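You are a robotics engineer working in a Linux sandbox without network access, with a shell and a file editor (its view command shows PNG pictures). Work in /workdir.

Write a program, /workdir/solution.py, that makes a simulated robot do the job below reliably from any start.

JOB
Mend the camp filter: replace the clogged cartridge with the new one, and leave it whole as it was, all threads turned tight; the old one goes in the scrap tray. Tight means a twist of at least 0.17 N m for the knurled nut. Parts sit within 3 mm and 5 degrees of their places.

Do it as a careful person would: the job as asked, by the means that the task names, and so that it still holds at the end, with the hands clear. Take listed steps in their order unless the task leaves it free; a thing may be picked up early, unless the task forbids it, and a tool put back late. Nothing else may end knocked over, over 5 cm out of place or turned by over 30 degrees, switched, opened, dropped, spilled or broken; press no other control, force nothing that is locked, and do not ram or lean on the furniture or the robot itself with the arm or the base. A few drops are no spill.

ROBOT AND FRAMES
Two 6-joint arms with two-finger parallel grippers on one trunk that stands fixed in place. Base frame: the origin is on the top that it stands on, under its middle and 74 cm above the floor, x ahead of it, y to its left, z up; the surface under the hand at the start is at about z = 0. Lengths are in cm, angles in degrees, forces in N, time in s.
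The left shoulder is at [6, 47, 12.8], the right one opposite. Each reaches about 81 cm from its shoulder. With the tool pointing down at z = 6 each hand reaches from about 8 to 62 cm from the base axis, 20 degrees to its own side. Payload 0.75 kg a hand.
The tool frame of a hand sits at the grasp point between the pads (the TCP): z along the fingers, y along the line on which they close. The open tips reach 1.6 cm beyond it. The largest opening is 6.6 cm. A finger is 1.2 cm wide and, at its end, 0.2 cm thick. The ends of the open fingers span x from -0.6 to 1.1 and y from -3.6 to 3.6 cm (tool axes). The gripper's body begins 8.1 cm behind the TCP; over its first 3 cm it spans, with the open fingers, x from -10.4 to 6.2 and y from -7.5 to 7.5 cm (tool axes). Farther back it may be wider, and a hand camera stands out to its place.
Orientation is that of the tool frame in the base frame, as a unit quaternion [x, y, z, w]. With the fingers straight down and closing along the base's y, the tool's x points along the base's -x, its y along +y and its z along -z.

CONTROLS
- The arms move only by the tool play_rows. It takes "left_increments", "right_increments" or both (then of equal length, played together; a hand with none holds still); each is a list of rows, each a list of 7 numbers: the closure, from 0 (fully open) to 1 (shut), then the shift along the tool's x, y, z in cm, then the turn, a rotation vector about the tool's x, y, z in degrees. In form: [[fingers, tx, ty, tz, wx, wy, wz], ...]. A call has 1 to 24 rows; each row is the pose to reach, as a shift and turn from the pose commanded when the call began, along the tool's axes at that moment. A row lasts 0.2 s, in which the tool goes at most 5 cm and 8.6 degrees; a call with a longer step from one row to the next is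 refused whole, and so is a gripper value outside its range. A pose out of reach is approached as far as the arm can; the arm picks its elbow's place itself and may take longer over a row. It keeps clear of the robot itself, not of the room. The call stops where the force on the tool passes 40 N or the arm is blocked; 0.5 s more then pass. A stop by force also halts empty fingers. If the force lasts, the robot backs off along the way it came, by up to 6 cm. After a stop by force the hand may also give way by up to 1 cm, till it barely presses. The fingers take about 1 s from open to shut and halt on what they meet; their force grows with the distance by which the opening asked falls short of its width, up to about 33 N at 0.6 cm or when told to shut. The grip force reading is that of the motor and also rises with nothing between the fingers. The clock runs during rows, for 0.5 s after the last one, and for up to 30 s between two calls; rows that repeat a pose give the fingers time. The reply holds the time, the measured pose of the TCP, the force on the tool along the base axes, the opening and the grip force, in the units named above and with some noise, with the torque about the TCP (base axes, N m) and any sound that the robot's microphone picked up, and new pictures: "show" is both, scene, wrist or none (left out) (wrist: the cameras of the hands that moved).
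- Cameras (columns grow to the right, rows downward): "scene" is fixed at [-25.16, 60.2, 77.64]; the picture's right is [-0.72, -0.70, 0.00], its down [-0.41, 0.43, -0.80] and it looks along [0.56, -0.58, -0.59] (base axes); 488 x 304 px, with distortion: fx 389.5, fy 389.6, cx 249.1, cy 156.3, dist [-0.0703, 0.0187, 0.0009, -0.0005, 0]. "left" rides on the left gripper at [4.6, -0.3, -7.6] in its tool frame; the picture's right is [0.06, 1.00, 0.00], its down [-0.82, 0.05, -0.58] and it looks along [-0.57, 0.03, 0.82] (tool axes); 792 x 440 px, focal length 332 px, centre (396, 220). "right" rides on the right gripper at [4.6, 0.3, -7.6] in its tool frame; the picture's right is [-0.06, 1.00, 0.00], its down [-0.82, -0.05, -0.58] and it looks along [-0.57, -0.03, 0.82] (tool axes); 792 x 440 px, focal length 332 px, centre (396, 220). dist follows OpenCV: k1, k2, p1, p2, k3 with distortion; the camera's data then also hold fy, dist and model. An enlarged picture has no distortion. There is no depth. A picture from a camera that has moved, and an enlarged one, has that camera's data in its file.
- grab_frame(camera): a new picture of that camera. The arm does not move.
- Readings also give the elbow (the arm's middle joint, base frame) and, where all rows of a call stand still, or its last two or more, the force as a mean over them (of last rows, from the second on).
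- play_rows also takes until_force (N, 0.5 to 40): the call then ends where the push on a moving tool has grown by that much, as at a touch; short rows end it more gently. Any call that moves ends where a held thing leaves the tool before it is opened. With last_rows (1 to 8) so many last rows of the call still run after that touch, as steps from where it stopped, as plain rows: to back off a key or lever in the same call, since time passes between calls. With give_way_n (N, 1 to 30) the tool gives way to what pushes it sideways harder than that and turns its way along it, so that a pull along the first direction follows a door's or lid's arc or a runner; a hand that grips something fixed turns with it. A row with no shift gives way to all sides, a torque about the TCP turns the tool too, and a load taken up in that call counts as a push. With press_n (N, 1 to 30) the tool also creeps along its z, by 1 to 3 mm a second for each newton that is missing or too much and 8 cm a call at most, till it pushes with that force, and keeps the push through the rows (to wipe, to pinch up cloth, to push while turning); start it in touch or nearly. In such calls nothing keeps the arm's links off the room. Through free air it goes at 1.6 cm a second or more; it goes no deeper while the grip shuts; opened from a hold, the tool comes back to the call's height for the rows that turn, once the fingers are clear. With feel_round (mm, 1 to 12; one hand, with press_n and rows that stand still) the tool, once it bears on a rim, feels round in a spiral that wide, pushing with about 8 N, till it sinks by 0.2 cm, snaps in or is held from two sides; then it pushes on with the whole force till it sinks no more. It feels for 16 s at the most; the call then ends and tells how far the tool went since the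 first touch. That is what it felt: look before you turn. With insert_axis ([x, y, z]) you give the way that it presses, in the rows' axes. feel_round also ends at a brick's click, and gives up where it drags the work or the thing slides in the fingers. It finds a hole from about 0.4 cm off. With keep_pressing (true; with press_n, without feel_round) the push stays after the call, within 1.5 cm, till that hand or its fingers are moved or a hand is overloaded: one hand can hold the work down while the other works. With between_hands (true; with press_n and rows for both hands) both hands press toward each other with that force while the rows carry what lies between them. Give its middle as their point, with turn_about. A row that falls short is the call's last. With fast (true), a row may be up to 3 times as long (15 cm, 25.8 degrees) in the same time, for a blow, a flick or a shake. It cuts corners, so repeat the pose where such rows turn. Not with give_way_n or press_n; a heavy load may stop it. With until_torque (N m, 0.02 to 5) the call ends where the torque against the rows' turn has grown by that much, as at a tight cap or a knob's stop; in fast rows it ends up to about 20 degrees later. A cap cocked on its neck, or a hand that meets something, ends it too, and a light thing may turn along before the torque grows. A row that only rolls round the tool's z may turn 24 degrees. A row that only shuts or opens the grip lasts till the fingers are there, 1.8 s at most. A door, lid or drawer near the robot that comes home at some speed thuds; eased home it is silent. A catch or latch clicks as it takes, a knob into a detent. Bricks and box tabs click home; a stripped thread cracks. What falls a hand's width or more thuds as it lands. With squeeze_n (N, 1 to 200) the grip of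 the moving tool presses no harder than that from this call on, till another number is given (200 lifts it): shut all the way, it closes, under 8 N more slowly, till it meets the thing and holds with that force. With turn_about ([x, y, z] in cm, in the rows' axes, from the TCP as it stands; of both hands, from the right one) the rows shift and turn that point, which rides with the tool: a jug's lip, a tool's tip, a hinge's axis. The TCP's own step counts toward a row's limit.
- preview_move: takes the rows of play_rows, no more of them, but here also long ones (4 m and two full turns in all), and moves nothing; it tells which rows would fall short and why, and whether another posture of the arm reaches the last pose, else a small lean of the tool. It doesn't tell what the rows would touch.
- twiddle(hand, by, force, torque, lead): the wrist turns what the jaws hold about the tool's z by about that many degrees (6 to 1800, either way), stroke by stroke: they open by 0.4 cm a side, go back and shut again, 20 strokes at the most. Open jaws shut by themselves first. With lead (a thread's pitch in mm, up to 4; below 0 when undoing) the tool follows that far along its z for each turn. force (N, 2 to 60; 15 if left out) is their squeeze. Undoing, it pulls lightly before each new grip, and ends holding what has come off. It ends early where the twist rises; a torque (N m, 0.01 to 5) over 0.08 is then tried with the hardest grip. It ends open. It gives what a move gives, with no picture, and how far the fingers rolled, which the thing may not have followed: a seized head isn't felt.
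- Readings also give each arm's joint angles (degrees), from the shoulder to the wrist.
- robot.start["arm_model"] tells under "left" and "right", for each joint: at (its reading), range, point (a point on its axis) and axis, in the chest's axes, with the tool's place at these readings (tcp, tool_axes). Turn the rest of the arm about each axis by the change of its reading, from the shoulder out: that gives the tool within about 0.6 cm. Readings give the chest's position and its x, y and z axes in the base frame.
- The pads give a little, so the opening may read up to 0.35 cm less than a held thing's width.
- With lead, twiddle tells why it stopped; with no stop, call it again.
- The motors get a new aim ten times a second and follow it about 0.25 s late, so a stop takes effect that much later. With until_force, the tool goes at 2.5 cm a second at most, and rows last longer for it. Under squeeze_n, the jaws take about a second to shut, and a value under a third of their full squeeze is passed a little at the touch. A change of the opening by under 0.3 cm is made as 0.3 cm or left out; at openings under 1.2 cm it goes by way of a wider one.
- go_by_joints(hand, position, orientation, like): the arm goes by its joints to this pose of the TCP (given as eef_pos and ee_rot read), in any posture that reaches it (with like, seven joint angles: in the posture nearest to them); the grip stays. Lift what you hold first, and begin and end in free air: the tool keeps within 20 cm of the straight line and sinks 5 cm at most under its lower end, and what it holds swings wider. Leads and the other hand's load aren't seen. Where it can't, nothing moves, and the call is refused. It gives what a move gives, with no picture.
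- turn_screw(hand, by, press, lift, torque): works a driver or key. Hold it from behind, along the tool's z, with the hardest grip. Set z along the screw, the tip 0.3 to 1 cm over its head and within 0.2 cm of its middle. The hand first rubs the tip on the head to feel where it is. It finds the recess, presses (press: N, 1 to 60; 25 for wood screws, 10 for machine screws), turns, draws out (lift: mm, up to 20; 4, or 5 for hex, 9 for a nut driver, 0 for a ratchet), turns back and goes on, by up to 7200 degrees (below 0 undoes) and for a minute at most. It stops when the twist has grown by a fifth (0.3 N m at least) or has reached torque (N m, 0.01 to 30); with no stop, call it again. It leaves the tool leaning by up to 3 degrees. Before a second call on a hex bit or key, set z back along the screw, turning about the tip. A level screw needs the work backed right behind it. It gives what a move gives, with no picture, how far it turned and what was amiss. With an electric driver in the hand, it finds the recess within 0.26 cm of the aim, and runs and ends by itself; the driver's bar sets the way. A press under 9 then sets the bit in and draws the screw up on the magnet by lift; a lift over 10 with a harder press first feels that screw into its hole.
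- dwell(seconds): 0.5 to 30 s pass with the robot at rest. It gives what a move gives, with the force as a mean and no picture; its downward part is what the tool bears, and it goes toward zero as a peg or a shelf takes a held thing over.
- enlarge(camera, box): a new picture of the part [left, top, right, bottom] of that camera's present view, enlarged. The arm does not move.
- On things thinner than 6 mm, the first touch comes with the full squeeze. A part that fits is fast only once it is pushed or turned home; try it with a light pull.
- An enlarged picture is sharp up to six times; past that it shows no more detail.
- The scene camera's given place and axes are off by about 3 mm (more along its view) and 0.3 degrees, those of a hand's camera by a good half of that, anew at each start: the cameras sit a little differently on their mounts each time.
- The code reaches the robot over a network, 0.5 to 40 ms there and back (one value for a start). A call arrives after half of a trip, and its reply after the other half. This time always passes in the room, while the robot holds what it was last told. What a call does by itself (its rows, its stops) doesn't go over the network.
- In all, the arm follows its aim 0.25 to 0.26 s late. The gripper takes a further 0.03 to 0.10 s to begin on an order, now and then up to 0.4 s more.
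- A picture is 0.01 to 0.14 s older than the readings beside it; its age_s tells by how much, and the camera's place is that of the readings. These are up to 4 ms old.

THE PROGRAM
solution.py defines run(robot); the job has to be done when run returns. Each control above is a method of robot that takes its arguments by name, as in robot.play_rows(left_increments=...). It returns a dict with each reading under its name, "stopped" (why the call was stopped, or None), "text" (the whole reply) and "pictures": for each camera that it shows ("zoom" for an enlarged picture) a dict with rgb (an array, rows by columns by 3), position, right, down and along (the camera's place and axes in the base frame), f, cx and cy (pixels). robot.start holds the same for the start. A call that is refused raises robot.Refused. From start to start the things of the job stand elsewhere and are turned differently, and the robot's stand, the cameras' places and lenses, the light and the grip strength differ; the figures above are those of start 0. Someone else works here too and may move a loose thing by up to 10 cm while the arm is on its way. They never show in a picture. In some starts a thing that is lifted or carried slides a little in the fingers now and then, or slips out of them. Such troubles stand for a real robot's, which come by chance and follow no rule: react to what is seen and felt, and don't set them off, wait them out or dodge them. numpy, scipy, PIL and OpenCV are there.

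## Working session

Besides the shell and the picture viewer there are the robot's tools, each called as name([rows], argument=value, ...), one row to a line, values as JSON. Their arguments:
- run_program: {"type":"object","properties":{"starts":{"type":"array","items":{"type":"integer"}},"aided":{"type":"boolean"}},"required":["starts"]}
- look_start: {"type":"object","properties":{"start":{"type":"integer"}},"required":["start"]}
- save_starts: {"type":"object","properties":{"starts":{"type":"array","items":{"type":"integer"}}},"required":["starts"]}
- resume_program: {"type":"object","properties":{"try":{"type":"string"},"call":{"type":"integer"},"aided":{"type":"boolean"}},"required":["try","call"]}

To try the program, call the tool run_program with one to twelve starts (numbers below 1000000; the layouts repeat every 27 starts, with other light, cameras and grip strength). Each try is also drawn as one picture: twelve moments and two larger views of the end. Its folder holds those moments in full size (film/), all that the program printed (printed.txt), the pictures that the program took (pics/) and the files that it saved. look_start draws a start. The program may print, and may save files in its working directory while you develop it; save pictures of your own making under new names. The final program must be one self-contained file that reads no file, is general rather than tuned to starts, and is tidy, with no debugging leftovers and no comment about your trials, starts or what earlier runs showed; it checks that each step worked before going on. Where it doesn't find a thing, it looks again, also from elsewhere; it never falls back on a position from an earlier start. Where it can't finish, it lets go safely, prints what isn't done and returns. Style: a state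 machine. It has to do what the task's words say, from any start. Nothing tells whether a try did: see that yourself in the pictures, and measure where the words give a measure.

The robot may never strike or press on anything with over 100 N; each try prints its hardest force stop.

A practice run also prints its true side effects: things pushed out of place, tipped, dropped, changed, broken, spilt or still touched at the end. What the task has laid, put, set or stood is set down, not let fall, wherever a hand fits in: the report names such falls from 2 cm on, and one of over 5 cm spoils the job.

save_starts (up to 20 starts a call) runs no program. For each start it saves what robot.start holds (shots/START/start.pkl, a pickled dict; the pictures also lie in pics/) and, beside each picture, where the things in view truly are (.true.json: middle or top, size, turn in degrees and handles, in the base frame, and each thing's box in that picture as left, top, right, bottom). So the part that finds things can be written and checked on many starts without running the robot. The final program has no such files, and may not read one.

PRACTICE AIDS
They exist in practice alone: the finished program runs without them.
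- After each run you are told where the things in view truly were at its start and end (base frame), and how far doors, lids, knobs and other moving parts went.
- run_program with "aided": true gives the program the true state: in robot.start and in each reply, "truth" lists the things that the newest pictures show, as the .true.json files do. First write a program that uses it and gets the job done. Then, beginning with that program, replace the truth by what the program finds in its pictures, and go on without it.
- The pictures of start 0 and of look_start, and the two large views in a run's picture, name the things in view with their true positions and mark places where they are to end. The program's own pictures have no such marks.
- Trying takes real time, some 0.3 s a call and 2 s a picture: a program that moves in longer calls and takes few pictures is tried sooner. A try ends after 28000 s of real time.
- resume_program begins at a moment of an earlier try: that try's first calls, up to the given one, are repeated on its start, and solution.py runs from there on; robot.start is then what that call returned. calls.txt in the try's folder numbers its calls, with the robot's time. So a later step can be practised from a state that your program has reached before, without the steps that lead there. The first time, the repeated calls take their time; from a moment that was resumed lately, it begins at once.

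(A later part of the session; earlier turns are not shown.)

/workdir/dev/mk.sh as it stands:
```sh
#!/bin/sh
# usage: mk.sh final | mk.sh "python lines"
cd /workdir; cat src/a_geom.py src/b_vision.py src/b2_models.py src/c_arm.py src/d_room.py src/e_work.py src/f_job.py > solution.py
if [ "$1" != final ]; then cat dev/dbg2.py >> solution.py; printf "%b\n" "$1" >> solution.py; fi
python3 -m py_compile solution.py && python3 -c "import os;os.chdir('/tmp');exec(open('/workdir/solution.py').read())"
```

```bash
cd /workdir && dev/mk.sh final && wc -l solution.py && awk 'length>130{print FILENAME": "FNR": "length}' solution.py; diff final_v1.py solution.py; grep -nE "open\(|pickle|log\(|truth|aided|debug|TODO|trial|start [0-9]" solution.py | grep -v "arm.open\|def open"; python3 -m pyflakes solution.py 2>&1 | head; sed -n 1,170p solution.py
```

```text
2094 solution.py
1148c1148,1150
<         return max(circle(1, 0, 24), key=lambda way: sum(self.gaps_at(outline + far * way).clip(max=3).mean() for far in (2, 4, 6)))
---
>         def openness(way):
>             return sum(self.gaps_at(outline + far * way).clip(max=3).mean() for far in (2, 4, 6))
>         return max(circle(1, 0, 24), key=openness)
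1855c1857
<             arm.move(place @ hold.shifted([0.5 * np.sign(way), 0, 0]), speed=0.6)
---
>             arm.move(place @ hold.shifted([np.sign(way), 0, 0]), speed=0.6)
1878c1880
<         self.slide(self.work_place(), within=1)
---
>         self.slide(self.work_place(), within=1.3)
294:    return np.log((outside.sum(-1) + 15) / (inside.sum(-1) + 15)) / 0.7
320:    gain = np.log((inside[..., 0] + 10) / (outside[..., 0] + 10)) / 0.5 + (blueness(outside) - blueness(inside)) / 0.2
337:    return np.abs(np.log((inside + 8) / (outside + 8))).max(-1) / 0.15
1687:        arm, trial = self.arm, 70
1698:            self.turn_nut(nut, trial, speed=8)
1702:                nut.on, nut.local = FILTER, Pose(nut.seat + (THREAD - PITCH * trial / 360) * UP)
1704:                self.turn_nut(nut, STROKE - trial)
1707:            arm.roll(-trial)
python3.13: No module named pyflakes
"""Mend the camp filter.

The arm on the far side from the scrap tray takes the filter apart, parks the parts on the table and puts them back on
round the new cartridge; the other arm stands the clogged one in the tray. Everything is measured with the hands'
cameras, by fitting the things' outlines to edges; the same fits keep track of what the arms' readings are off by.
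"""
from collections import namedtuple
from copy import copy

import cv2
import numpy as np
from scipy.spatial.transform import Rotation

UP = np.array([0.0, 0.0, 1.0])


class Trouble(Exception):
    """A step did not work out."""


# ---------------------------------------------------------------- geometry (cm, degrees)

def turn(rotvec):
    return cv2.Rodrigues(np.radians(np.asarray(rotvec, float)))[0]


def rotvec(R):
    return Rotation.from_matrix(R).as_rotvec(degrees=True)


def about_y(angle):
    c, s = np.cos(np.radians(angle)), np.sin(np.radians(angle))
    return np.array([[c, 0, s], [0, 1, 0], [-s, 0, c]])


def about_z(angle):
    c, s = np.cos(np.radians(angle)), np.sin(np.radians(angle))
    return np.array([[c, -s, 0], [s, c, 0], [0, 0, 1]])


def unit(v):
    return v / np.linalg.norm(v, axis=-1, keepdims=True)


def wrap(angle, period=360.0):
    return (angle + period / 2) % period - period / 2


def heading(v):
    return float(np.degrees(np.arctan2(v[1], v[0])))


def towards(angle):
    return about_z(angle)[:, 0]


def flat(v):
    return np.array([v[0], v[1], 0.0])


def span(v):
    return float(np.hypot(v[0], v[1]))


def angle_between(a, b):
    return float(np.degrees(np.arctan2(np.linalg.norm(np.cross(a, b)), a @ b)))


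def swing(a, b):
    """The least rotation that takes direction a to direction b."""
    axis = np.cross(a, b)
    return turn(axis / (np.linalg.norm(axis) + 1e-12) * angle_between(a, b))


class Pose:
    """A place and an orientation."""

    def __init__(self, p=(0, 0, 0), R=np.eye(3)):
        self.p, self.R = np.array(p, float), np.array(R, float)

    def __matmul__(self, other):
        return Pose(self.p + self.R @ other.p, self.R @ other.R)

    def __call__(self, points):
        return np.asarray(points, float) @ self.R.T + self.p

    @property
    def axis(self):
        return self.R[:, 2]

    @property
    def tilt(self):
        return angle_between(self.axis, UP)

    @property
    def yaw(self):
        return heading(self.R[:, 0])

    def inverse(self):
        return Pose(-self.R.T @ self.p, self.R.T)

    def shifted(self, by):
        return Pose(self.p + by, self.R)

    def raised(self, by):
        return self.shifted(UP * by)

    def nudged(self, x):
        """Shifted by x[:3] and turned about its own origin by x[3:], both along the world's axes."""
        return Pose(self.p + x[:3], turn(x[3:]) @ self.R)

    def to(self, other):
        """The nudge that leads to the other pose."""
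        return np.r_[other.p - self.p, rotvec(other.R @ self.R.T)]


def covariance(spread, R):
    """The covariance of a nudge whose standard deviations are given along and about these axes."""
    axes = np.kron(np.eye(2), R) * spread
    return axes @ axes.T


def upright(point, yaw=0.0):
    return Pose(point, about_z(yaw))


def pointing_down(yaw, lean=0.0):
    """Tool axes with the hand's camera looking towards yaw, and the fingers leaning that way."""
    return about_z(yaw) @ about_y(180 - lean)


# ---------------------------------------------------------------- arm kinematics

UPPER_ARM = np.array([5.955, 0.0, 30.0])
FOREARM, HAND = 30.0, 19.97
JOINT_LOW = np.array([-170, -100, 28, -170, -100, -172])
JOINT_HIGH = np.array([170, 67, 152, 170, 122, 172])


def forward(q):
    """Tool pose seen from the shoulder, and its Jacobian (cm and degrees per degree)."""
    R, point = np.eye(3), np.zeros(3)
    axes, points = [], []
    links = (0 * UP, UPPER_ARM, FOREARM * UP, 0 * UP, 0 * UP, HAND * UP)
    for angle, column, link in zip(q, (2, 1, 1, 2, 1, 2), links):
        axes.append(R[:, column])
        points.append(point)
        R = R @ (about_z(angle) if column == 2 else about_y(angle))
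        point = point + R @ link
    axes = np.array(axes)
    return Pose(point, R), np.vstack([np.radians(np.cross(axes, point - np.array(points))).T, axes.T])


def inverse(pose):
    """Joint angles (elbow up) for a tool pose seen from the shoulder; None if it is too far."""
    wrist = pose.p - HAND * pose.axis
    upper, far = np.linalg.norm(UPPER_ARM), np.linalg.norm(wrist)
    if not 5 < far < upper + FOREARM:
        return None
    bend = np.degrees(np.arccos((far ** 2 - upper ** 2 - FOREARM ** 2) / (2 * upper * FOREARM)))
    inner = np.degrees(np.arccos((far ** 2 + upper ** 2 - FOREARM ** 2) / (2 * upper * far)))
    kink = heading(UPPER_ARM[[2, 0]])
    q = [heading(wrist), heading([wrist[2], span(wrist)]) - inner - kink, bend + kink]
    M = (about_z(q[0]) @ about_y(q[1] + q[2])).T @ pose.R
    return np.array(q + [heading(M[:, 2]), heading([M[2, 2], span(M[:, 2])]), heading([-M[2, 0], M[2, 1]])])


# ---------------------------------------------------------------- pictures and edges

TABLE_COLOUR = np.array([180.0, 165.0, 138.0])
```

```bash
cd /workdir && sed -i 's/\btrial\b/probe/g' src/e_work.py && cat src/b_vision.py
```

```text
# ---------------------------------------------------------------- pictures and edges

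TABLE_COLOUR = np.array([180.0, 165.0, 138.0])


def table_gain(images):
    """The factors that give the table, which fills most of these pictures, its standard colour."""
    colours = np.vstack([image[::4, ::4].reshape(-1, 3) for image in images])
    colours = colours[colours.sum(1) > 0.6 * np.percentile(colours.sum(1), 90)]
    hues = np.c_[blueness(colours), redness(colours)]
    usual = np.median(hues[hues[:, 0] < np.percentile(hues[:, 0], 70)], axis=0)
    return TABLE_COLOUR / np.median(colours[np.abs(hues - usual).max(1) < 0.015], axis=0)


class View:
    """A picture with the best known pose of its camera."""

    def __init__(self, picture, gain=1.0):
        self.image = (np.asarray(picture["rgb"]) * gain).astype(np.float32)
        self.f = picture["f"]
        self.centre = np.array([picture["cx"], picture["cy"]]) - 0.5
        axes = np.array([picture["right"], picture["down"], picture["along"]]).T
        self.camera = Pose(picture["position"], Rotation.from_matrix(axes).as_matrix())
        self.hidden = np.zeros(self.image.shape[:2], np.uint8)

    def project(self, points):
        d = (np.asarray(points, float) - self.camera.p) @ self.camera.R
        return self.centre + self.f * d[..., :2] / np.maximum(d[..., 2:], 0.5)

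    def depth(self, points):
        return (points - self.camera.p) @ self.camera.axis

    def scale(self, point):
        """Pixels to the cm at a point."""
        return self.f / max(self.depth(point), 3)

    def on_level(self, pixels, z):
        """Where the rays through these pixels meet the level z."""
        q = (np.asarray(pixels, float) - self.centre) / self.f
        rays = np.concatenate([q, np.ones_like(q[..., :1])], -1) @ self.camera.R.T
        return self.camera.p + rays * (z - self.camera.p[2]) / np.minimum(rays[..., 2:], -1e-3)

    def colours(self, pixels):
        pixels = pixels.astype(np.float32)
        return cv2.remap(self.image, pixels[..., 0], pixels[..., 1], cv2.INTER_LINEAR, borderValue=(np.nan,) * 3)

    def cover(self, clouds, margin=3):
        """The mask of what is hidden, with the outlines of these point clouds added."""
        mask = self.hidden.copy()
        for cloud in clouds:
            cloud = cloud[self.depth(cloud) > 0.5]
            if len(cloud) > 2:
                hull = cv2.convexHull(np.round(self.project(cloud)).astype(np.int32))
                cv2.fillConvexPoly(mask, hull, 1)
                cv2.polylines(mask, [hull], True, 1, 2 * margin + 1)
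        return mask

    def patches(self, test, z, blockers=()):
        """The patches of one colour, laid on the level z: (pose along the long side, area) of each."""
        mask = test(cv2.GaussianBlur(self.image, (0, 0), 1)) & (self.cover(blockers) == 0)
        mask = cv2.morphologyEx(mask.astype(np.uint8), cv2.MORPH_CLOSE, np.ones((5, 5), np.uint8))
        mask = cv2.morphologyEx(mask, cv2.MORPH_OPEN, np.ones((3, 3), np.uint8))
        for contour in cv2.findContours(mask, cv2.RETR_EXTERNAL, cv2.CHAIN_APPROX_SIMPLE)[0]:
            rim = cv2.convexHull(self.on_level(contour[:, 0], z)[:, :2].astype(np.float32))
            middle, (length, width), angle = cv2.minAreaRect(rim)
            pose = Pose([*middle, 0], about_z(angle + 90 * (width > length)))
            if span(pose.p - self.camera.p) < 2.5 * (self.camera.p[2] - z):
                yield pose, cv2.contourArea(rim)

    @staticmethod
    def shows(pixels, mask):
        height, width = mask.shape
        u, v = np.moveaxis(np.round(pixels).astype(int), -1, 0)
        within = (u > 3) & (u < width - 4) & (v > 3) & (v < height - 4)
        return within & (mask[np.clip(v, 0, height - 1), np.clip(u, 0, width - 1)] == 0)


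def blueness(c):
    return (c[..., 2] - c[..., 0]) / (c.sum(-1) + 20)


def redness(c):
    return (c[..., 0] - c[..., 1]) / (c.sum(-1) + 20)


def greenness(c):
    return (c[..., 1] - np.maximum(c[..., 0], c[..., 2])) / (c.sum(-1) + 20)


def tint(c):
    return (c.max(-1) - c.min(-1)) / (c.sum(-1) + 20)


def is_blue(c):
    return blueness(c) > 0.1


def is_bluish(c):
    return blueness(c) > 0.04


def is_red(c):
    return redness(c) > 0.24


def is_green(c):
    return greenness(c) > 0.06


def is_grey(c):
    return (tint(c) < 0.066) & (c.sum(-1) > 0.4 * TABLE_COLOUR.sum())


def is_dark(c):
    return (tint(c) < 0.08) & (c.sum(-1) < 0.42 * TABLE_COLOUR.sum())


def is_table(c):
    hue = (np.abs(blueness(c) - blueness(TABLE_COLOUR)) < 0.03) & (np.abs(redness(c) - redness(TABLE_COLOUR)) < 0.02)
    return hue & (c.sum(-1) > 0.55 * TABLE_COLOUR.sum())


# Edge tests: how well the colours on the two sides of an edge suit it.
# 1 or more is a clear edge; nan means that no edge could be seen against this background.

def darker(inside, outside):
    return np.log((outside.sum(-1) + 15) / (inside.sum(-1) + 15)) / 0.7


def dimmer(inside, outside):
    return 8 * darker(inside, outside)


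def blacker(inside, outside):
    return np.where(inside.sum(-1) < 0.65 * TABLE_COLOUR.sum(), 1.5 * darker(inside, outside), 0)


def as_black(inside, outside):
    return np.where(is_dark(outside), np.nan, blacker(inside, outside))


def bluer(inside, outside):
    gain = (blueness(inside) - np.maximum(blueness(outside), -0.02)) / 0.12
    return np.where(blueness(inside) > 0.06, np.where(is_blue(outside), np.nan, gain), 0)


def deeper(inside, outside):
    gain = (blueness(inside) - blueness(outside)) / 0.09
    return np.where(blueness(inside) > 0.06, np.where(blueness(outside) > 0.16, np.nan, gain), 0)


def warmer(inside, outside):
    gain = np.log((inside[..., 0] + 10) / (outside[..., 0] + 10)) / 0.5 + (blueness(outside) - blueness(inside)) / 0.2
    return np.where(blueness(inside) < -0.015, gain, 0)


def brassier(inside, outside):
    return np.where(blueness(inside) < -0.16, (blueness(outside) - blueness(inside)) / 0.12, 0)


def redder(inside, outside):
    return np.where(redness(inside) > 0.18, (redness(inside) - redness(outside)) / 0.16, 0)


def greener(inside, outside):
    return (greenness(inside) - np.maximum(greenness(outside), -0.01)) / 0.08


def differs(inside, outside):
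    return np.abs(np.log((inside + 8) / (outside + 8))).max(-1) / 0.15


def plainer(inside, outside):
    greyer = (np.minimum(tint(outside), 0.1) - tint(inside)) / 0.04 * (inside.sum(-1) > 0.3 * TABLE_COLOUR.sum())
    return np.where(tint(inside) < 0.068, np.maximum(greyer, 0.7 * differs(inside, outside)), 0)


def shadier(inside, outside):
    return 4 * darker(inside, outside)


def reverse(test):
    return lambda inside, outside: test(outside, inside)


def find_edges(view, pixels, normals, reach, test):
    """Along each normal, the nearest step that passes the test; whether there is one; whether one should show."""
    steps = np.arange(-reach - 3, reach + 3.01, 0.5)
    profile = view.colours(pixels[:, None] + steps[None, :, None] * normals[:, None])
    at = [profile[:, k:k + len(steps) - 12] for k in range(13)]
    score = test((at[1] + at[3] + at[4]) / 3, (at[8] + at[9] + at[11]) / 3)
    blind, score = np.isnan(score[:, score.shape[1] // 2]), np.nan_to_num(score, nan=-1)
    slope = np.nan_to_num(np.linalg.norm(at[4] - at[8], axis=-1))
    slope /= slope.max(1, keepdims=True) + 1e-6
    best = (np.minimum(score, 1) + 0.3 * slope - 0.3 * np.abs(steps[6:-6]) / reach).argmax(1)
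    found = score[np.arange(len(pixels)), best] > 0.5
    offset = steps[6:-6][best]
    fine = np.arange(-2.5, 2.51, 0.5)
    for _ in range(2):
        profile = view.colours(pixels[:, None] + (offset[:, None] + fine)[..., None] * normals[:, None])
        step = profile[:, :2].mean(1) - profile[:, -2:].mean(1)
        slope = np.einsum("nsc,nc->ns", profile[:, :-1] - profile[:, 1:], step)
        slope = np.clip(slope - 0.3 * slope.max(1, keepdims=True), 0, None)
        offset = offset + np.nan_to_num(slope @ (fine[1:] - 0.25) / (slope.sum(1) + 1e-9))
    return pixels + offset[:, None] * normals, found, found | ~blind


def circle(radius, z, count=48, centre=(0, 0)):
    a = np.arange(count) * 2 * np.pi / count
    return np.c_[centre[0] + radius * np.cos(a), centre[1] + radius * np.sin(a), np.full(count, z)]


def lathe(*profile):
    return np.vstack([circle(radius, z) for radius, z in profile])


def box(half_x, half_y, low, high):
    return np.array([[x, y, z] for x in (-half_x, half_x) for y in (-half_y, half_y) for z in (low, high)], float)


def rounded_box(half_x, half_y, low, high, radius):
    angles = np.radians(np.linspace(0, 90, 5))
    ball = np.array([[np.cos(e) * np.cos(a), np.cos(e) * np.sin(a), np.sin(e)] for e in angles for a in angles])
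    corners = box(half_x - radius, half_y - radius, low + radius, high - radius)
    return np.vstack([c + radius * ball * np.sign(c - corners.mean(0)) for c in corners])


class Outline:
    """The silhouette of a convex cloud of points.

    keep picks the stretches that are to be used; under so many pixels a cm (detail) it is left out;
    nothing but the fingers can hide one that is on top.
    """

    def __init__(self, cloud, test, keep=None, step=3, detail=0, on_top=False):
        self.cloud, self.test, self.keep, self.step, self.detail, self.on_top = cloud, test, keep, step, detail, on_top

    def shifted(self, by):
        return Outline(self.cloud + by, self.test, self.keep, self.step, self.detail, self.on_top)

    def trace(self, view, pose):
        """Points on the edge in the thing's own frame, and their outward normals in the picture."""
        world = pose(self.cloud)
        pixels, depth = view.project(world), np.maximum(view.depth(world), 0.5)
        a = cv2.convexHull(pixels.astype(np.float32), returnPoints=False).ravel()
        b = np.roll(a, -1)
        side = pixels[b] - pixels[a]
        length = np.linalg.norm(side, axis=1)
        run = np.r_[0, np.cumsum(length)]
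        s = np.arange(0, run[-1] - 1e-3, max(self.step, run[-1] / 500))
        k = np.searchsorted(run, s, "right") - 1
        t = (s - run[k]) / length[k]
        t = (t * depth[a[k]] / (t * depth[a[k]] + (1 - t) * depth[b[k]]))[:, None]
        points = self.cloud[a[k]] * (1 - t) + self.cloud[b[k]] * t
        normals = side[k][:, ::-1] * [1, -1] / length[k, None]
        keep = np.full(len(points), view.f > self.detail * depth.mean())
        if self.keep:
            keep &= self.keep(points, pose.inverse()(view.camera.p))
        return points[keep], normals[keep]


class Line:
    """A straight edge from a to b; the outside is to the left of it in the picture."""

    def __init__(self, a, b, test, count=10):
        self.points, self.test, self.on_top = np.linspace(a, b, count), test, True

    def trace(self, view, pose):
        ends = view.project(pose(self.points[[0, -1]]))
        return self.points, np.tile(unit(ends[1] - ends[0])[::-1] * [1, -1], (len(self.points), 1))


class Tipped:
    """An edge of a thing that lies in the pose rest."""

    def __init__(self, edge, rest):
        self.edge, self.rest, self.test, self.on_top = edge, rest, edge.test, False

    def trace(self, view, pose):
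        points, normals = self.edge.trace(view, pose @ self.rest)
        return self.rest(points), normals


class Sighting:
    """The outcome of a fit: the pose, what the picture told about it, and how well the edges agreed."""

    def __init__(self, pose, information, matched, expected):
        self.pose, self.information, self.matched = pose, information, matched
        self.expected, self.share = expected, matched / max(expected, 1)
        self.sure = matched >= 20 and self.share > 0.45


def traced(view, edges, pose, mask):
    """For each edge, those of its points that are in sight, with their pixels and normals."""
    for edge in edges:
        points, normals = edge.trace(view, pose)
        pixels = view.project(pose(points))
        shown = view.shows(pixels, view.hidden if edge.on_top else mask)
        if shown.any():
            yield edge, points[shown], pixels[shown], normals[shown]


def best_shift(view, edges, pose, mask, reach):
    """The shift in the picture at which most edges pass their tests."""
    steps = np.arange(-reach, reach + 1, max(1.5, reach / 24))
    shifts = np.stack(np.meshgrid(steps, steps), -1).reshape(-1, 2)
    total = -0.01 * np.linalg.norm(shifts, axis=1)
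    gap = max(2.0, steps[1] - steps[0])
    for edge, _, pixels, normals in traced(view, edges, pose, mask):
        pixels, normals = pixels[::2], normals[::2]
        at = pixels[None] + shifts[:, None]
        score = edge.test(view.colours(at - gap * normals), view.colours(at + gap * normals))
        total = total + (np.clip(np.nan_to_num(score), 0, 1) * view.shows(at, view.hidden)).sum(1)
    return shifts[total.argmax()]


def best_lean(view, edges, pose, blockers, reach):
    """The pose, leant about its foot by up to so many degrees, at which most edges pass their tests."""
    steps = np.arange(-reach, reach + 0.01, 0.25)
    leans = np.stack(np.meshgrid(steps, steps, [0.0]), -1).reshape(-1, 3)
    total = -1.5 * np.linalg.norm(leans, axis=1)
    for edge, points, _, normals in traced(view, edges, pose, view.cover(blockers)):
        at = view.project(pose(points) + np.cross(np.radians(leans)[:, None], pose(points) - pose.p))
        score = edge.test(view.colours(at - 2 * normals), view.colours(at + 2 * normals))
        total = total + (np.clip(np.nan_to_num(score), 0, 1) * view.shows(at, view.hidden)).sum(1)
    return pose.nudged(np.r_[0, 0, 0, leans[total.argmax()]])


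def locate(view, edges, guess, spread, blockers=(), search=0, start=None, reaches=(6, 4, 2.5, 2)):
    """Fit a thing's pose to its edges.

    spread: the guess's standard deviations or its covariance; search: how many pixels off it may seem;
    start: the pose to begin with, if not the guess.
    """
    spread = np.asarray(spread, float)
    prior = np.linalg.inv(spread if spread.ndim == 2 else np.diag(spread ** 2))
    mask, pose = view.cover(blockers), start or guess
    x = guess.to(pose)
    shift = best_shift(view, edges, pose, mask, search) if search else np.zeros(2)
    for reach in reaches:
        rows = [(points, normals, *find_edges(view, pixels + shift, normals, reach, edge.test))
                for edge, points, pixels, normals in traced(view, edges, pose, mask)]
        shift = np.zeros(2)
        if not rows:
            return Sighting(guess, np.zeros((6, 6)), 0, 0)
        points, normals, seen, found, due = (np.concatenate(column) for column in zip(*rows))
        points, normals, seen = points[found], normals[found], seen[found]
        noise = 0.3 * np.sqrt(max(len(points) / 15, 1))
        for width in (4 * reach, reach, reach / 3, reach / 4, reach / 4):
            world = pose(points)
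            pixels = view.project(world)
            miss = ((pixels - seen) * normals).sum(1)
            across = np.c_[normals, -(normals * (pixels - view.centre)).sum(1) / view.f]
            pull = across @ view.camera.R.T * (view.f / view.depth(world))[:, None]
            J = np.c_[pull, np.radians(np.cross(world - pose.p, pull))]
            weight = 1 / (1 + (miss / width) ** 2) / noise ** 2
            information = J.T @ (J * weight[:, None])
            x = x - np.linalg.solve(information + prior, J.T @ (weight * miss) + prior @ x)
            pose = guess.nudged(x)
    close = np.abs(miss) < np.maximum(1.2, 0.05 * view.f / view.depth(world))
    return Sighting(pose, information, int(close.sum()), int(due.sum()))
```

```bash
cd /workdir && cat src/b2_models.py src/d_room.py
```

```text
# ---------------------------------------------------------------- the things: origin under the middle, x along the length

class Kind:
    """The shape and looks of a thing, and how it is gripped.

    patch: the colour, height and area of what shows of it from above.
    tips: how high above its underside the fingertips hold it; lean: the hand's lean then.
    clear: how far the hand has to go up from there for the fingers to be over it.
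    blur: by how many degrees its tilt in the fingers may be misjudged.
    """
    tilt, bite, mark, stays_down = 0, 0.0, np.zeros(3), False

    def __init__(self, body, edges, patch, width=0.0, tips=0.0, squeeze=0, lean=0.0, pad=0.25, blur=4.0, is_round=True):
        self.body, self.edges, self.patch, self.blur, self.is_round = body, edges, patch, blur, is_round
        self.width, self.tips, self.squeeze, self.lean, self.pad = width, tips, squeeze, lean, pad
        self.height, self.radius = body[:, 2].max(), np.hypot(body[:, 0], body[:, 1]).max()
        self.opening = min(width + 1.5, FULL_OPENING)
        self.clear = patch[1] - tips + 0.9
        self.standing = self

    def grasp(self, lean=None):
        """The hand's pose, seen from the thing."""
        R = pointing_down(0, self.lean if lean is None else lean)
        height = max(self.tips + self.bite, 0.15 - self.bite * R[2, 2] + 0.45 * abs(R[0, 2]))
        return Pose(UP * height - R @ [self.pad, 0, FINGERTIP - self.bite], R)

    def straddled(self):
        """The same thing, not between the fingertips but under them."""
        kind = copy(self)
        kind.opening, kind.bite = 0.6 * self.width, 0.0
        kind.tips = self.height - 0.1 * self.width * bool(self.tilt)
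        return kind

    def attitudes(self):
        """All the ways in which the thing may lie after a fall."""
        kind = self.standing
        if kind is TOPPED_BLOCK:
            return [kind] + BLOCK.attitudes()
        return [kind] + [Fallen(kind, tilt) for tilt in (TUMBLES[kind].tilts if kind in TUMBLES else ())]


class Fallen(Kind):
    """A round thing that has tipped towards x. The origin is under the point of its axis at which it is gripped."""

    def __init__(self, standing, tilt):
        tumble = TUMBLES[standing]
        pivot = Pose(R=about_y(tilt)) @ Pose(-tumble.grip * UP)
        level = -pivot(standing.body)[:, 2].min()
        self.tilt, self.bite, self.rest = tilt, tumble.bite, pivot.raised(level)
        self.mark, self.stays_down = self.rest(tumble.mark * UP), abs(tilt) > tumble.rights_at
        colour, _, area = standing.patch
        super().__init__(self.rest(standing.body), [Tipped(edge, self.rest) for edge in tumble.edges],
                         (is_bluish if colour is is_blue else colour, self.mark[2], 0.65 * area),
                         standing.width, level - tumble.bite, standing.squeeze, is_round=abs(tilt) == 180)
        self.standing, self.clear = standing, self.height - self.tips + 0.9

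    def righted(self):
        """The next attitude on the way to standing."""
        return Fallen(self.standing, np.sign(self.tilt) * (90 if abs(self.tilt) > 100 else TUMBLES[self.standing].rights_at))


def disc(radius, low, high, bevel=0.1):
    return lathe((radius - bevel, low), (radius, low + bevel), (radius, high - bevel), (radius - bevel, high))


def facing(points, eye):
    """Which points of a round part lie on the side that is turned to the eye."""
    return points[:, :2] @ eye[:2] > (points[:, :2] ** 2).sum(1)


def averted(points, eye):
    return ~facing(points, eye)


def from_above(points, eye):
    return points[:, 2] < eye[2]


def from_below(points, eye):
    return points[:, 2] > eye[2]


def between(low, high):
    return lambda points, eye: (points[:, 2] > low) & (points[:, 2] < high)


FULL_OPENING, FINGERTIP = 6.6, 1.58
ROD_OFFSET, ROD_TOP, TRAY_FLOOR = 5.2, 18.7, 0.4

NUT_HOLE = Outline(circle(0.34, 1.64), darker, from_above, step=1.5, detail=20, on_top=True)
NUT = Kind(np.vstack([disc(1.2, 0.5, 1.7), circle(0.68, 0)]),
           [Outline(disc(1.2, 0.55, 1.7, 0.06), bluer, step=2, on_top=True), NUT_HOLE],
           (is_blue, 1.5, 4.5), width=2.3, tips=0.6, squeeze=20, pad=0.0, blur=6)
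YOKE = Kind(box(6.6, 1.3, 0, 1),
            [Outline(box(6.6, 1.29, 1, 1), plainer)]
            + [Outline(circle(0.4, 1, centre=(x, 0)), shadier, step=1.5, detail=15) for x in (-ROD_OFFSET, ROD_OFFSET)],
            (is_grey, 1.0, 34), width=2.6, tips=0.2, squeeze=28, blur=0.8, is_round=False)
DOME = Kind(np.vstack([disc(2.95, 0, 12.6), circle(1.4, 14)]),
            [Outline(disc(1.4, 12.6, 14), deeper, step=2),
             Outline(disc(2.95, 0, 12.6, 0.05), dimmer, between(-1, 12.5), step=4)],
            (is_blue, 13.6, 7), width=5.9, tips=10.0, squeeze=20, lean=6, blur=1.5)
STRAINER = Kind(disc(2.2, 0, 1),
                [Outline(disc(2.2, 0, 1), greener), Outline(circle(1.93, 1), reverse(greener), detail=24)],
                (is_green, 0.9, 15), width=4.4, tips=0.2, squeeze=20)
BLOCK = Kind(np.vstack([disc(2.2, 0, 2.4), circle(0.5, 3.2)]), [Outline(disc(2.2, 0, 2.4), blacker)],
             (is_dark, 2.0, 16), width=4.4, tips=0.5, squeeze=24)
TOPPED_BLOCK = Kind(disc(2.2, 0, 3.4),
                    [edge.shifted(2.4 * UP) for edge in STRAINER.edges] + [Outline(circle(2.17, 0.05), blacker, facing)],
                    (is_green, 3.3, 15), width=4.4, tips=0.9, squeeze=24)
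RING = Kind(disc(1.9, 0, 0.8), [Outline(disc(1.9, 0, 0.8), redder)],
            (is_red, 0.7, 11), width=3.8, tips=0.15, squeeze=5, blur=12)
CARTRIDGE = Kind(np.vstack([disc(2.1, 0, 7.0), circle(0.6, 8.6)]),
                 [Outline(disc(2.1, 6.4, 7.0), bluer, averted), Outline(circle(2.1, 6.4), reverse(warmer), facing),
                  Outline(circle(2.02, 1.25), warmer, facing),
                  Outline(lathe((2.02, 1.25), (2.02, 6.4)), differs, between(1.8, 5.5))],
                 (is_blue, 7.0, 14), width=4.2, tips=4.7, squeeze=24, blur=2.3)

# How a round thing looks from any side; the tilts at which it rests; where on its axis it is gripped, and how far the
# fingers reach past that; where on its axis its colour is; the tilt from which it drops upright by itself.
Tumble = namedtuple("Tumble", "edges tilts grip bite mark rights_at")
TUMBLES = {
    NUT: Tumble([Outline(disc(1.2, 0.5, 1.7, 0.06), bluer, step=2), Outline(circle(0.68, 0.04), brassier, from_below, step=1.5),
                 Outline(disc(0.69, 0, 0.5, 0.03), differs, between(0.1, 0.45), step=2), NUT_HOLE,
                 Outline(circle(0.32, 0.03), darker, from_below, step=1.5, detail=20)],
                (42, 90, 180), 1.05, 0.45, 1.0, 0),
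    DOME: Tumble(DOME.edges, (90,), 9.0, 1.4, 13.3, 0),
    STRAINER: Tumble(STRAINER.edges[:1], (90,), 0.5, 0.5, 0.5, 35),
    BLOCK: Tumble(BLOCK.edges + [Outline(disc(0.5, 2.4, 3.2), as_black, step=1.5)], (90, 155), 1.3, 0.8, 1.3, 15),
    RING: Tumble(RING.edges, (90,), 0.4, 0.5, 0.4, 35),
    CARTRIDGE: Tumble([Outline(disc(2.1, 0, 1.25), bluer, between(-1, 1.1), step=2),
                       Outline(disc(2.1, 6.4, 7.0), bluer, between(6.55, 8), step=2),
                       Outline(disc(0.58, 7.0, 8.6, 0.2), bluer, between(7.3, 9), step=2),
                       Outline(circle(2.05, 1.25), differs, facing), Outline(circle(2.05, 6.4), differs, facing),
                       CARTRIDGE.edges[-1]], (90,), 4.5, 1.2, 0.6, 0)}

TRAY = Kind(box(6.5, 5.5, 0, 2.5), [Outline(rounded_box(6.5, 5.5, 0, 2.5, 0.8), redder)],
            (is_red, 2.0, 143), is_round=False)
BASE = Kind(box(9.6, 6, 0, 3), [Outline(rounded_box(9.52, 6, 0, 2.85, 0.56), bluer, between(1.4, 3), step=2)],
            (is_blue, 2.4, 230), is_round=False)
BASE_RIMS = ([box(9.9, 0.4, 2, 3) + [0, y, 0] for y in (-6, 6)] + [box(0.4, 6.4, 2, 3) + [x, 0, 0] for x in (-9.5, 9.5)])
ROD = lathe((0.3, 3.5), (0.3, ROD_TOP - 0.15), (0.19, ROD_TOP))
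ROD_EDGES = [edge.shifted([x, 0, 0]) for x in (-ROD_OFFSET, ROD_OFFSET) for edge in (
    Outline(ROD, differs, between(5, 18.2), step=4), Outline(ROD, differs, between(18.5, 19), step=1.5, detail=15))]
FILTER_BULK = [BASE.body, box(6.6, 3, 0, 19.7)] + [box(1.1, 0.6, 0, 2.1) + [10.6 * end, 2 * end, 0] for end in (-1, 1)]
BARB = Kind(disc(0.45, 1, 2), [], (None, 2, 2), width=0.9, tips=0.85, squeeze=200, lean=42)
PULLING, PUSHING = Pose([-10.5, -2, 0]) @ BARB.grasp(), Pose([-9.9, -0.3, 0.5]) @ BARB.grasp()

FINGER = np.array([[-1.36, 0.313, -1.5], [-0.2, -0.02, FINGERTIP], [0.678, -0.018, FINGERTIP],
                   [0.725, 0.393, FINGERTIP], [1.324, 1.813, -1.5]])


def finger_corners(opening, side):
    return (FINGER + [0, opening / 2, 0]) * [1, side, 1]


def finger_edges(opening):
    edges = []
    for side in (-1, 1):
        corners = finger_corners(opening, side)
        for a, b in ((0, 1), (1, 2), (3, 4)):
            a, b = (corners[a], corners[b])[::side]
            edges.append(Line(a + 0.15 * (b - a), b + 0.15 * (a - b), darker))
    return edges


def finger_clouds(opening):
    """Convex pieces that hide what the fingers hide from the hand's camera."""
    clouds = []
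    for side in (-1, 1):
        c = finger_corners(opening, side)
        root, knuckle = c[1] + 2.6 * (c[0] - c[1]), c[3] + 1.5 * (c[4] - c[3])
        wide = np.array([0, 14.0 * side, 0])
        clouds += [np.vstack([c, root, knuckle]), np.vstack([root, knuckle, root + wide, knuckle + wide])]
    return clouds


def hand_cloud(opening):
    """Points on the outside of the hand: fingers, rail, camera, motor housing and wrist."""
    half = opening / 2
    fingers = [[x, side * (half + y), z] for back, front, thick, z in ((-0.2, 0.8, 0.4, FINGERTIP), (-1.3, 1.4, 1.8, -1.5))
               for x in (back, front) for y in (0, thick) for side in (-1, 1)]
    slabs = ((-2.6, 2.9, half + 2.7, -4.5), (-2, 2, 7.5, -7.4), (2, 6.2, 1, -7.4),
             (-12, -4, 2.4, -10), (-12, 6.2, 3, -14), (-4, 4, 4, -20))
    return np.array(fingers + [[x, y, z] for back, front, side, z in slabs
                               for x in np.linspace(back, front, 4) for y in np.linspace(-side, side, 5)])


# ---------------------------------------------------------------- free space over the table

CELLS = np.stack(np.meshgrid(np.arange(-10.0, 75), np.arange(-75.0, 75), [0.0], indexing="ij"), -1)[:, :, 0]
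TALL = 26.9
TRUNK, PEDESTAL = circle(6.5, TALL), circle(10.5, 13)


def footprint(cloud, margin=0):
    mask = np.zeros(CELLS.shape[:2], np.uint8)
    hull = cv2.convexHull(np.round((cloud - CELLS[0, 0])[:, 1::-1]).astype(np.int32))
    cv2.fillConvexPoly(mask, hull, 1)
    return cv2.dilate(mask, np.ones((2 * margin + 1,) * 2, np.uint8)) > 0


def height_at(heights, point):
    x, y = np.clip(np.round(point - CELLS[0, 0])[:2].astype(int), 0, np.subtract(heights.shape, 1))
    return heights[x, y]


def chart(views, known):
    """Heights over the table, apart from the known things: 0 where it was seen bare, tall where something hid it."""
    bare = hidden = np.zeros(CELLS.shape[:2], bool)
    for view in views:
        pixels = view.project(CELLS)
        shown = view.shows(pixels, view.cover(known, 6)) & (view.depth(CELLS) > 5)
        shown &= np.linalg.norm(CELLS - view.camera.p, axis=-1) < 2 * view.camera.p[2]
        table = is_table(np.mean([view.colours(pixels + shift) for shift in 1.5 * circle(1, 0, 6)[:, :2]], 0))
        bare, hidden = bare | (shown & table), hidden | (shown & ~table)
    near_known = np.any([footprint(cloud, 3) for cloud in known], 0)
    block = np.ones((3, 3), np.uint8)
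    bare = cv2.morphologyEx((bare | near_known).astype(np.uint8), cv2.MORPH_OPEN, block)
    bare = cv2.morphologyEx(bare, cv2.MORPH_CLOSE, block) > 0
    return np.where(bare, 0, np.where(hidden, TALL, 0.5))


def clears_table(kind, lean):
    """Whether the body of the hand stays off the table when it holds a thing with this lean."""
    cloud = hand_cloud(kind.opening)
    return kind.grasp(lean)(cloud[cloud[:, 2] < -4])[:, 2].min() > 0.9


class Room:
    """Tells how far points are, sideways, from anything that stands as high as they."""

    def __init__(self, heights, things):
        for cloud in things:
            heights = np.maximum(heights, footprint(cloud) * min(cloud[:, 2].max(), TALL))
        self.gaps = np.array([cv2.distanceTransform((heights <= z).astype(np.uint8), cv2.DIST_L2, 5) for z in range(28)])

    def gaps_at(self, points):
        index = np.round(np.atleast_2d(points) - CELLS[0, 0] - 1.5 * UP).astype(int)
        x, y, z = np.clip(index, 0, [CELLS.shape[0] - 1, CELLS.shape[1] - 1, 27]).T
        return self.gaps[z, x, y].clip(max=50) - 0.5

    def gap(self, points):
        return float(self.gaps_at(points).min())

    def clearance(self, arm, kind, point, yaw, lean):
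        """The free space round the hand that holds a thing at a point; -inf if the arm cannot hold it so."""
        hand = upright(point, yaw) @ kind.grasp(lean)
        postures = arm.joints(hand), arm.joints(hand.raised(3))
        if any(q is None or q[4] < 12 for q in postures) or not clears_table(kind, lean):
            return -np.inf
        return min(self.gap(hand(hand_cloud(kind.opening))), 3.5)

    def approach(self, arm, kind, point, yaws=None, leans=None):
        """The best way to hold a thing that stands at a point: (free space round the hand, yaw, lean)."""
        bearing = arm.bearing(point)
        best, best_score = (-np.inf, bearing, kind.lean), -np.inf
        for lean in leans or [kind.lean]:
            for yaw in yaws or bearing + np.array([0, 20, -20, 40, -40, 65, -65, 90, -90, 120, -120]):
                gap = self.clearance(arm, kind, point, yaw, lean)
                score = gap - 0.01 * abs(wrap(yaw - bearing)) - 0.02 * abs(lean)
                if score > best_score:
                    best, best_score = (gap, yaw, lean), score
                if gap == 3.5:
                    break
        return best

    def squeeze_in(self, arm, kind, pose):
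        """The best way to get at a thing, with any lean of the hand."""
        yaws = [pose.yaw + spin for spin in range(0, 360, 15 if kind.is_round else 180)]
        return self.approach(arm, kind, pose.p, yaws, [0, 15, -15, 30, -30, 42])

    def way_out(self, outline):
        """The direction in which a thing with this outline gets into the open soonest."""
        def openness(way):
            return sum(self.gaps_at(outline + far * way).clip(max=3).mean() for far in (2, 4, 6))
        return max(circle(1, 0, 24), key=openness)

    def righting(self, arm, kind, pose):
        """The best way to hold a fallen thing so that the hand can lean over with it towards standing.

        Gives (free space round the hand, yaw, lean, the attitude as seen along that yaw).
        """
        options = []
        for spin, seen in ((0, kind), (180, Fallen(kind.standing, -kind.tilt))):
            end = seen.righted()
            leans = [lean for lean in range(-60, 71, 5) if clears_table(end, lean + seen.tilt - end.tilt)]
            leans = sorted(leans, key=lambda lean: abs(lean + (seen.tilt - end.tilt) / 2))[:5]
            options.append((*self.approach(arm, seen, pose.p, None if kind.is_round else [pose.yaw + spin], leans), seen))
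        return max(options, key=lambda option: option[0])
```

```bash
cd /workdir && dev/mk.sh final && cp solution.py final_v2.py && md5sum solution.py
```

```text
2489a623a1bae99f9d0504a1bd9d434c  solution.py
```

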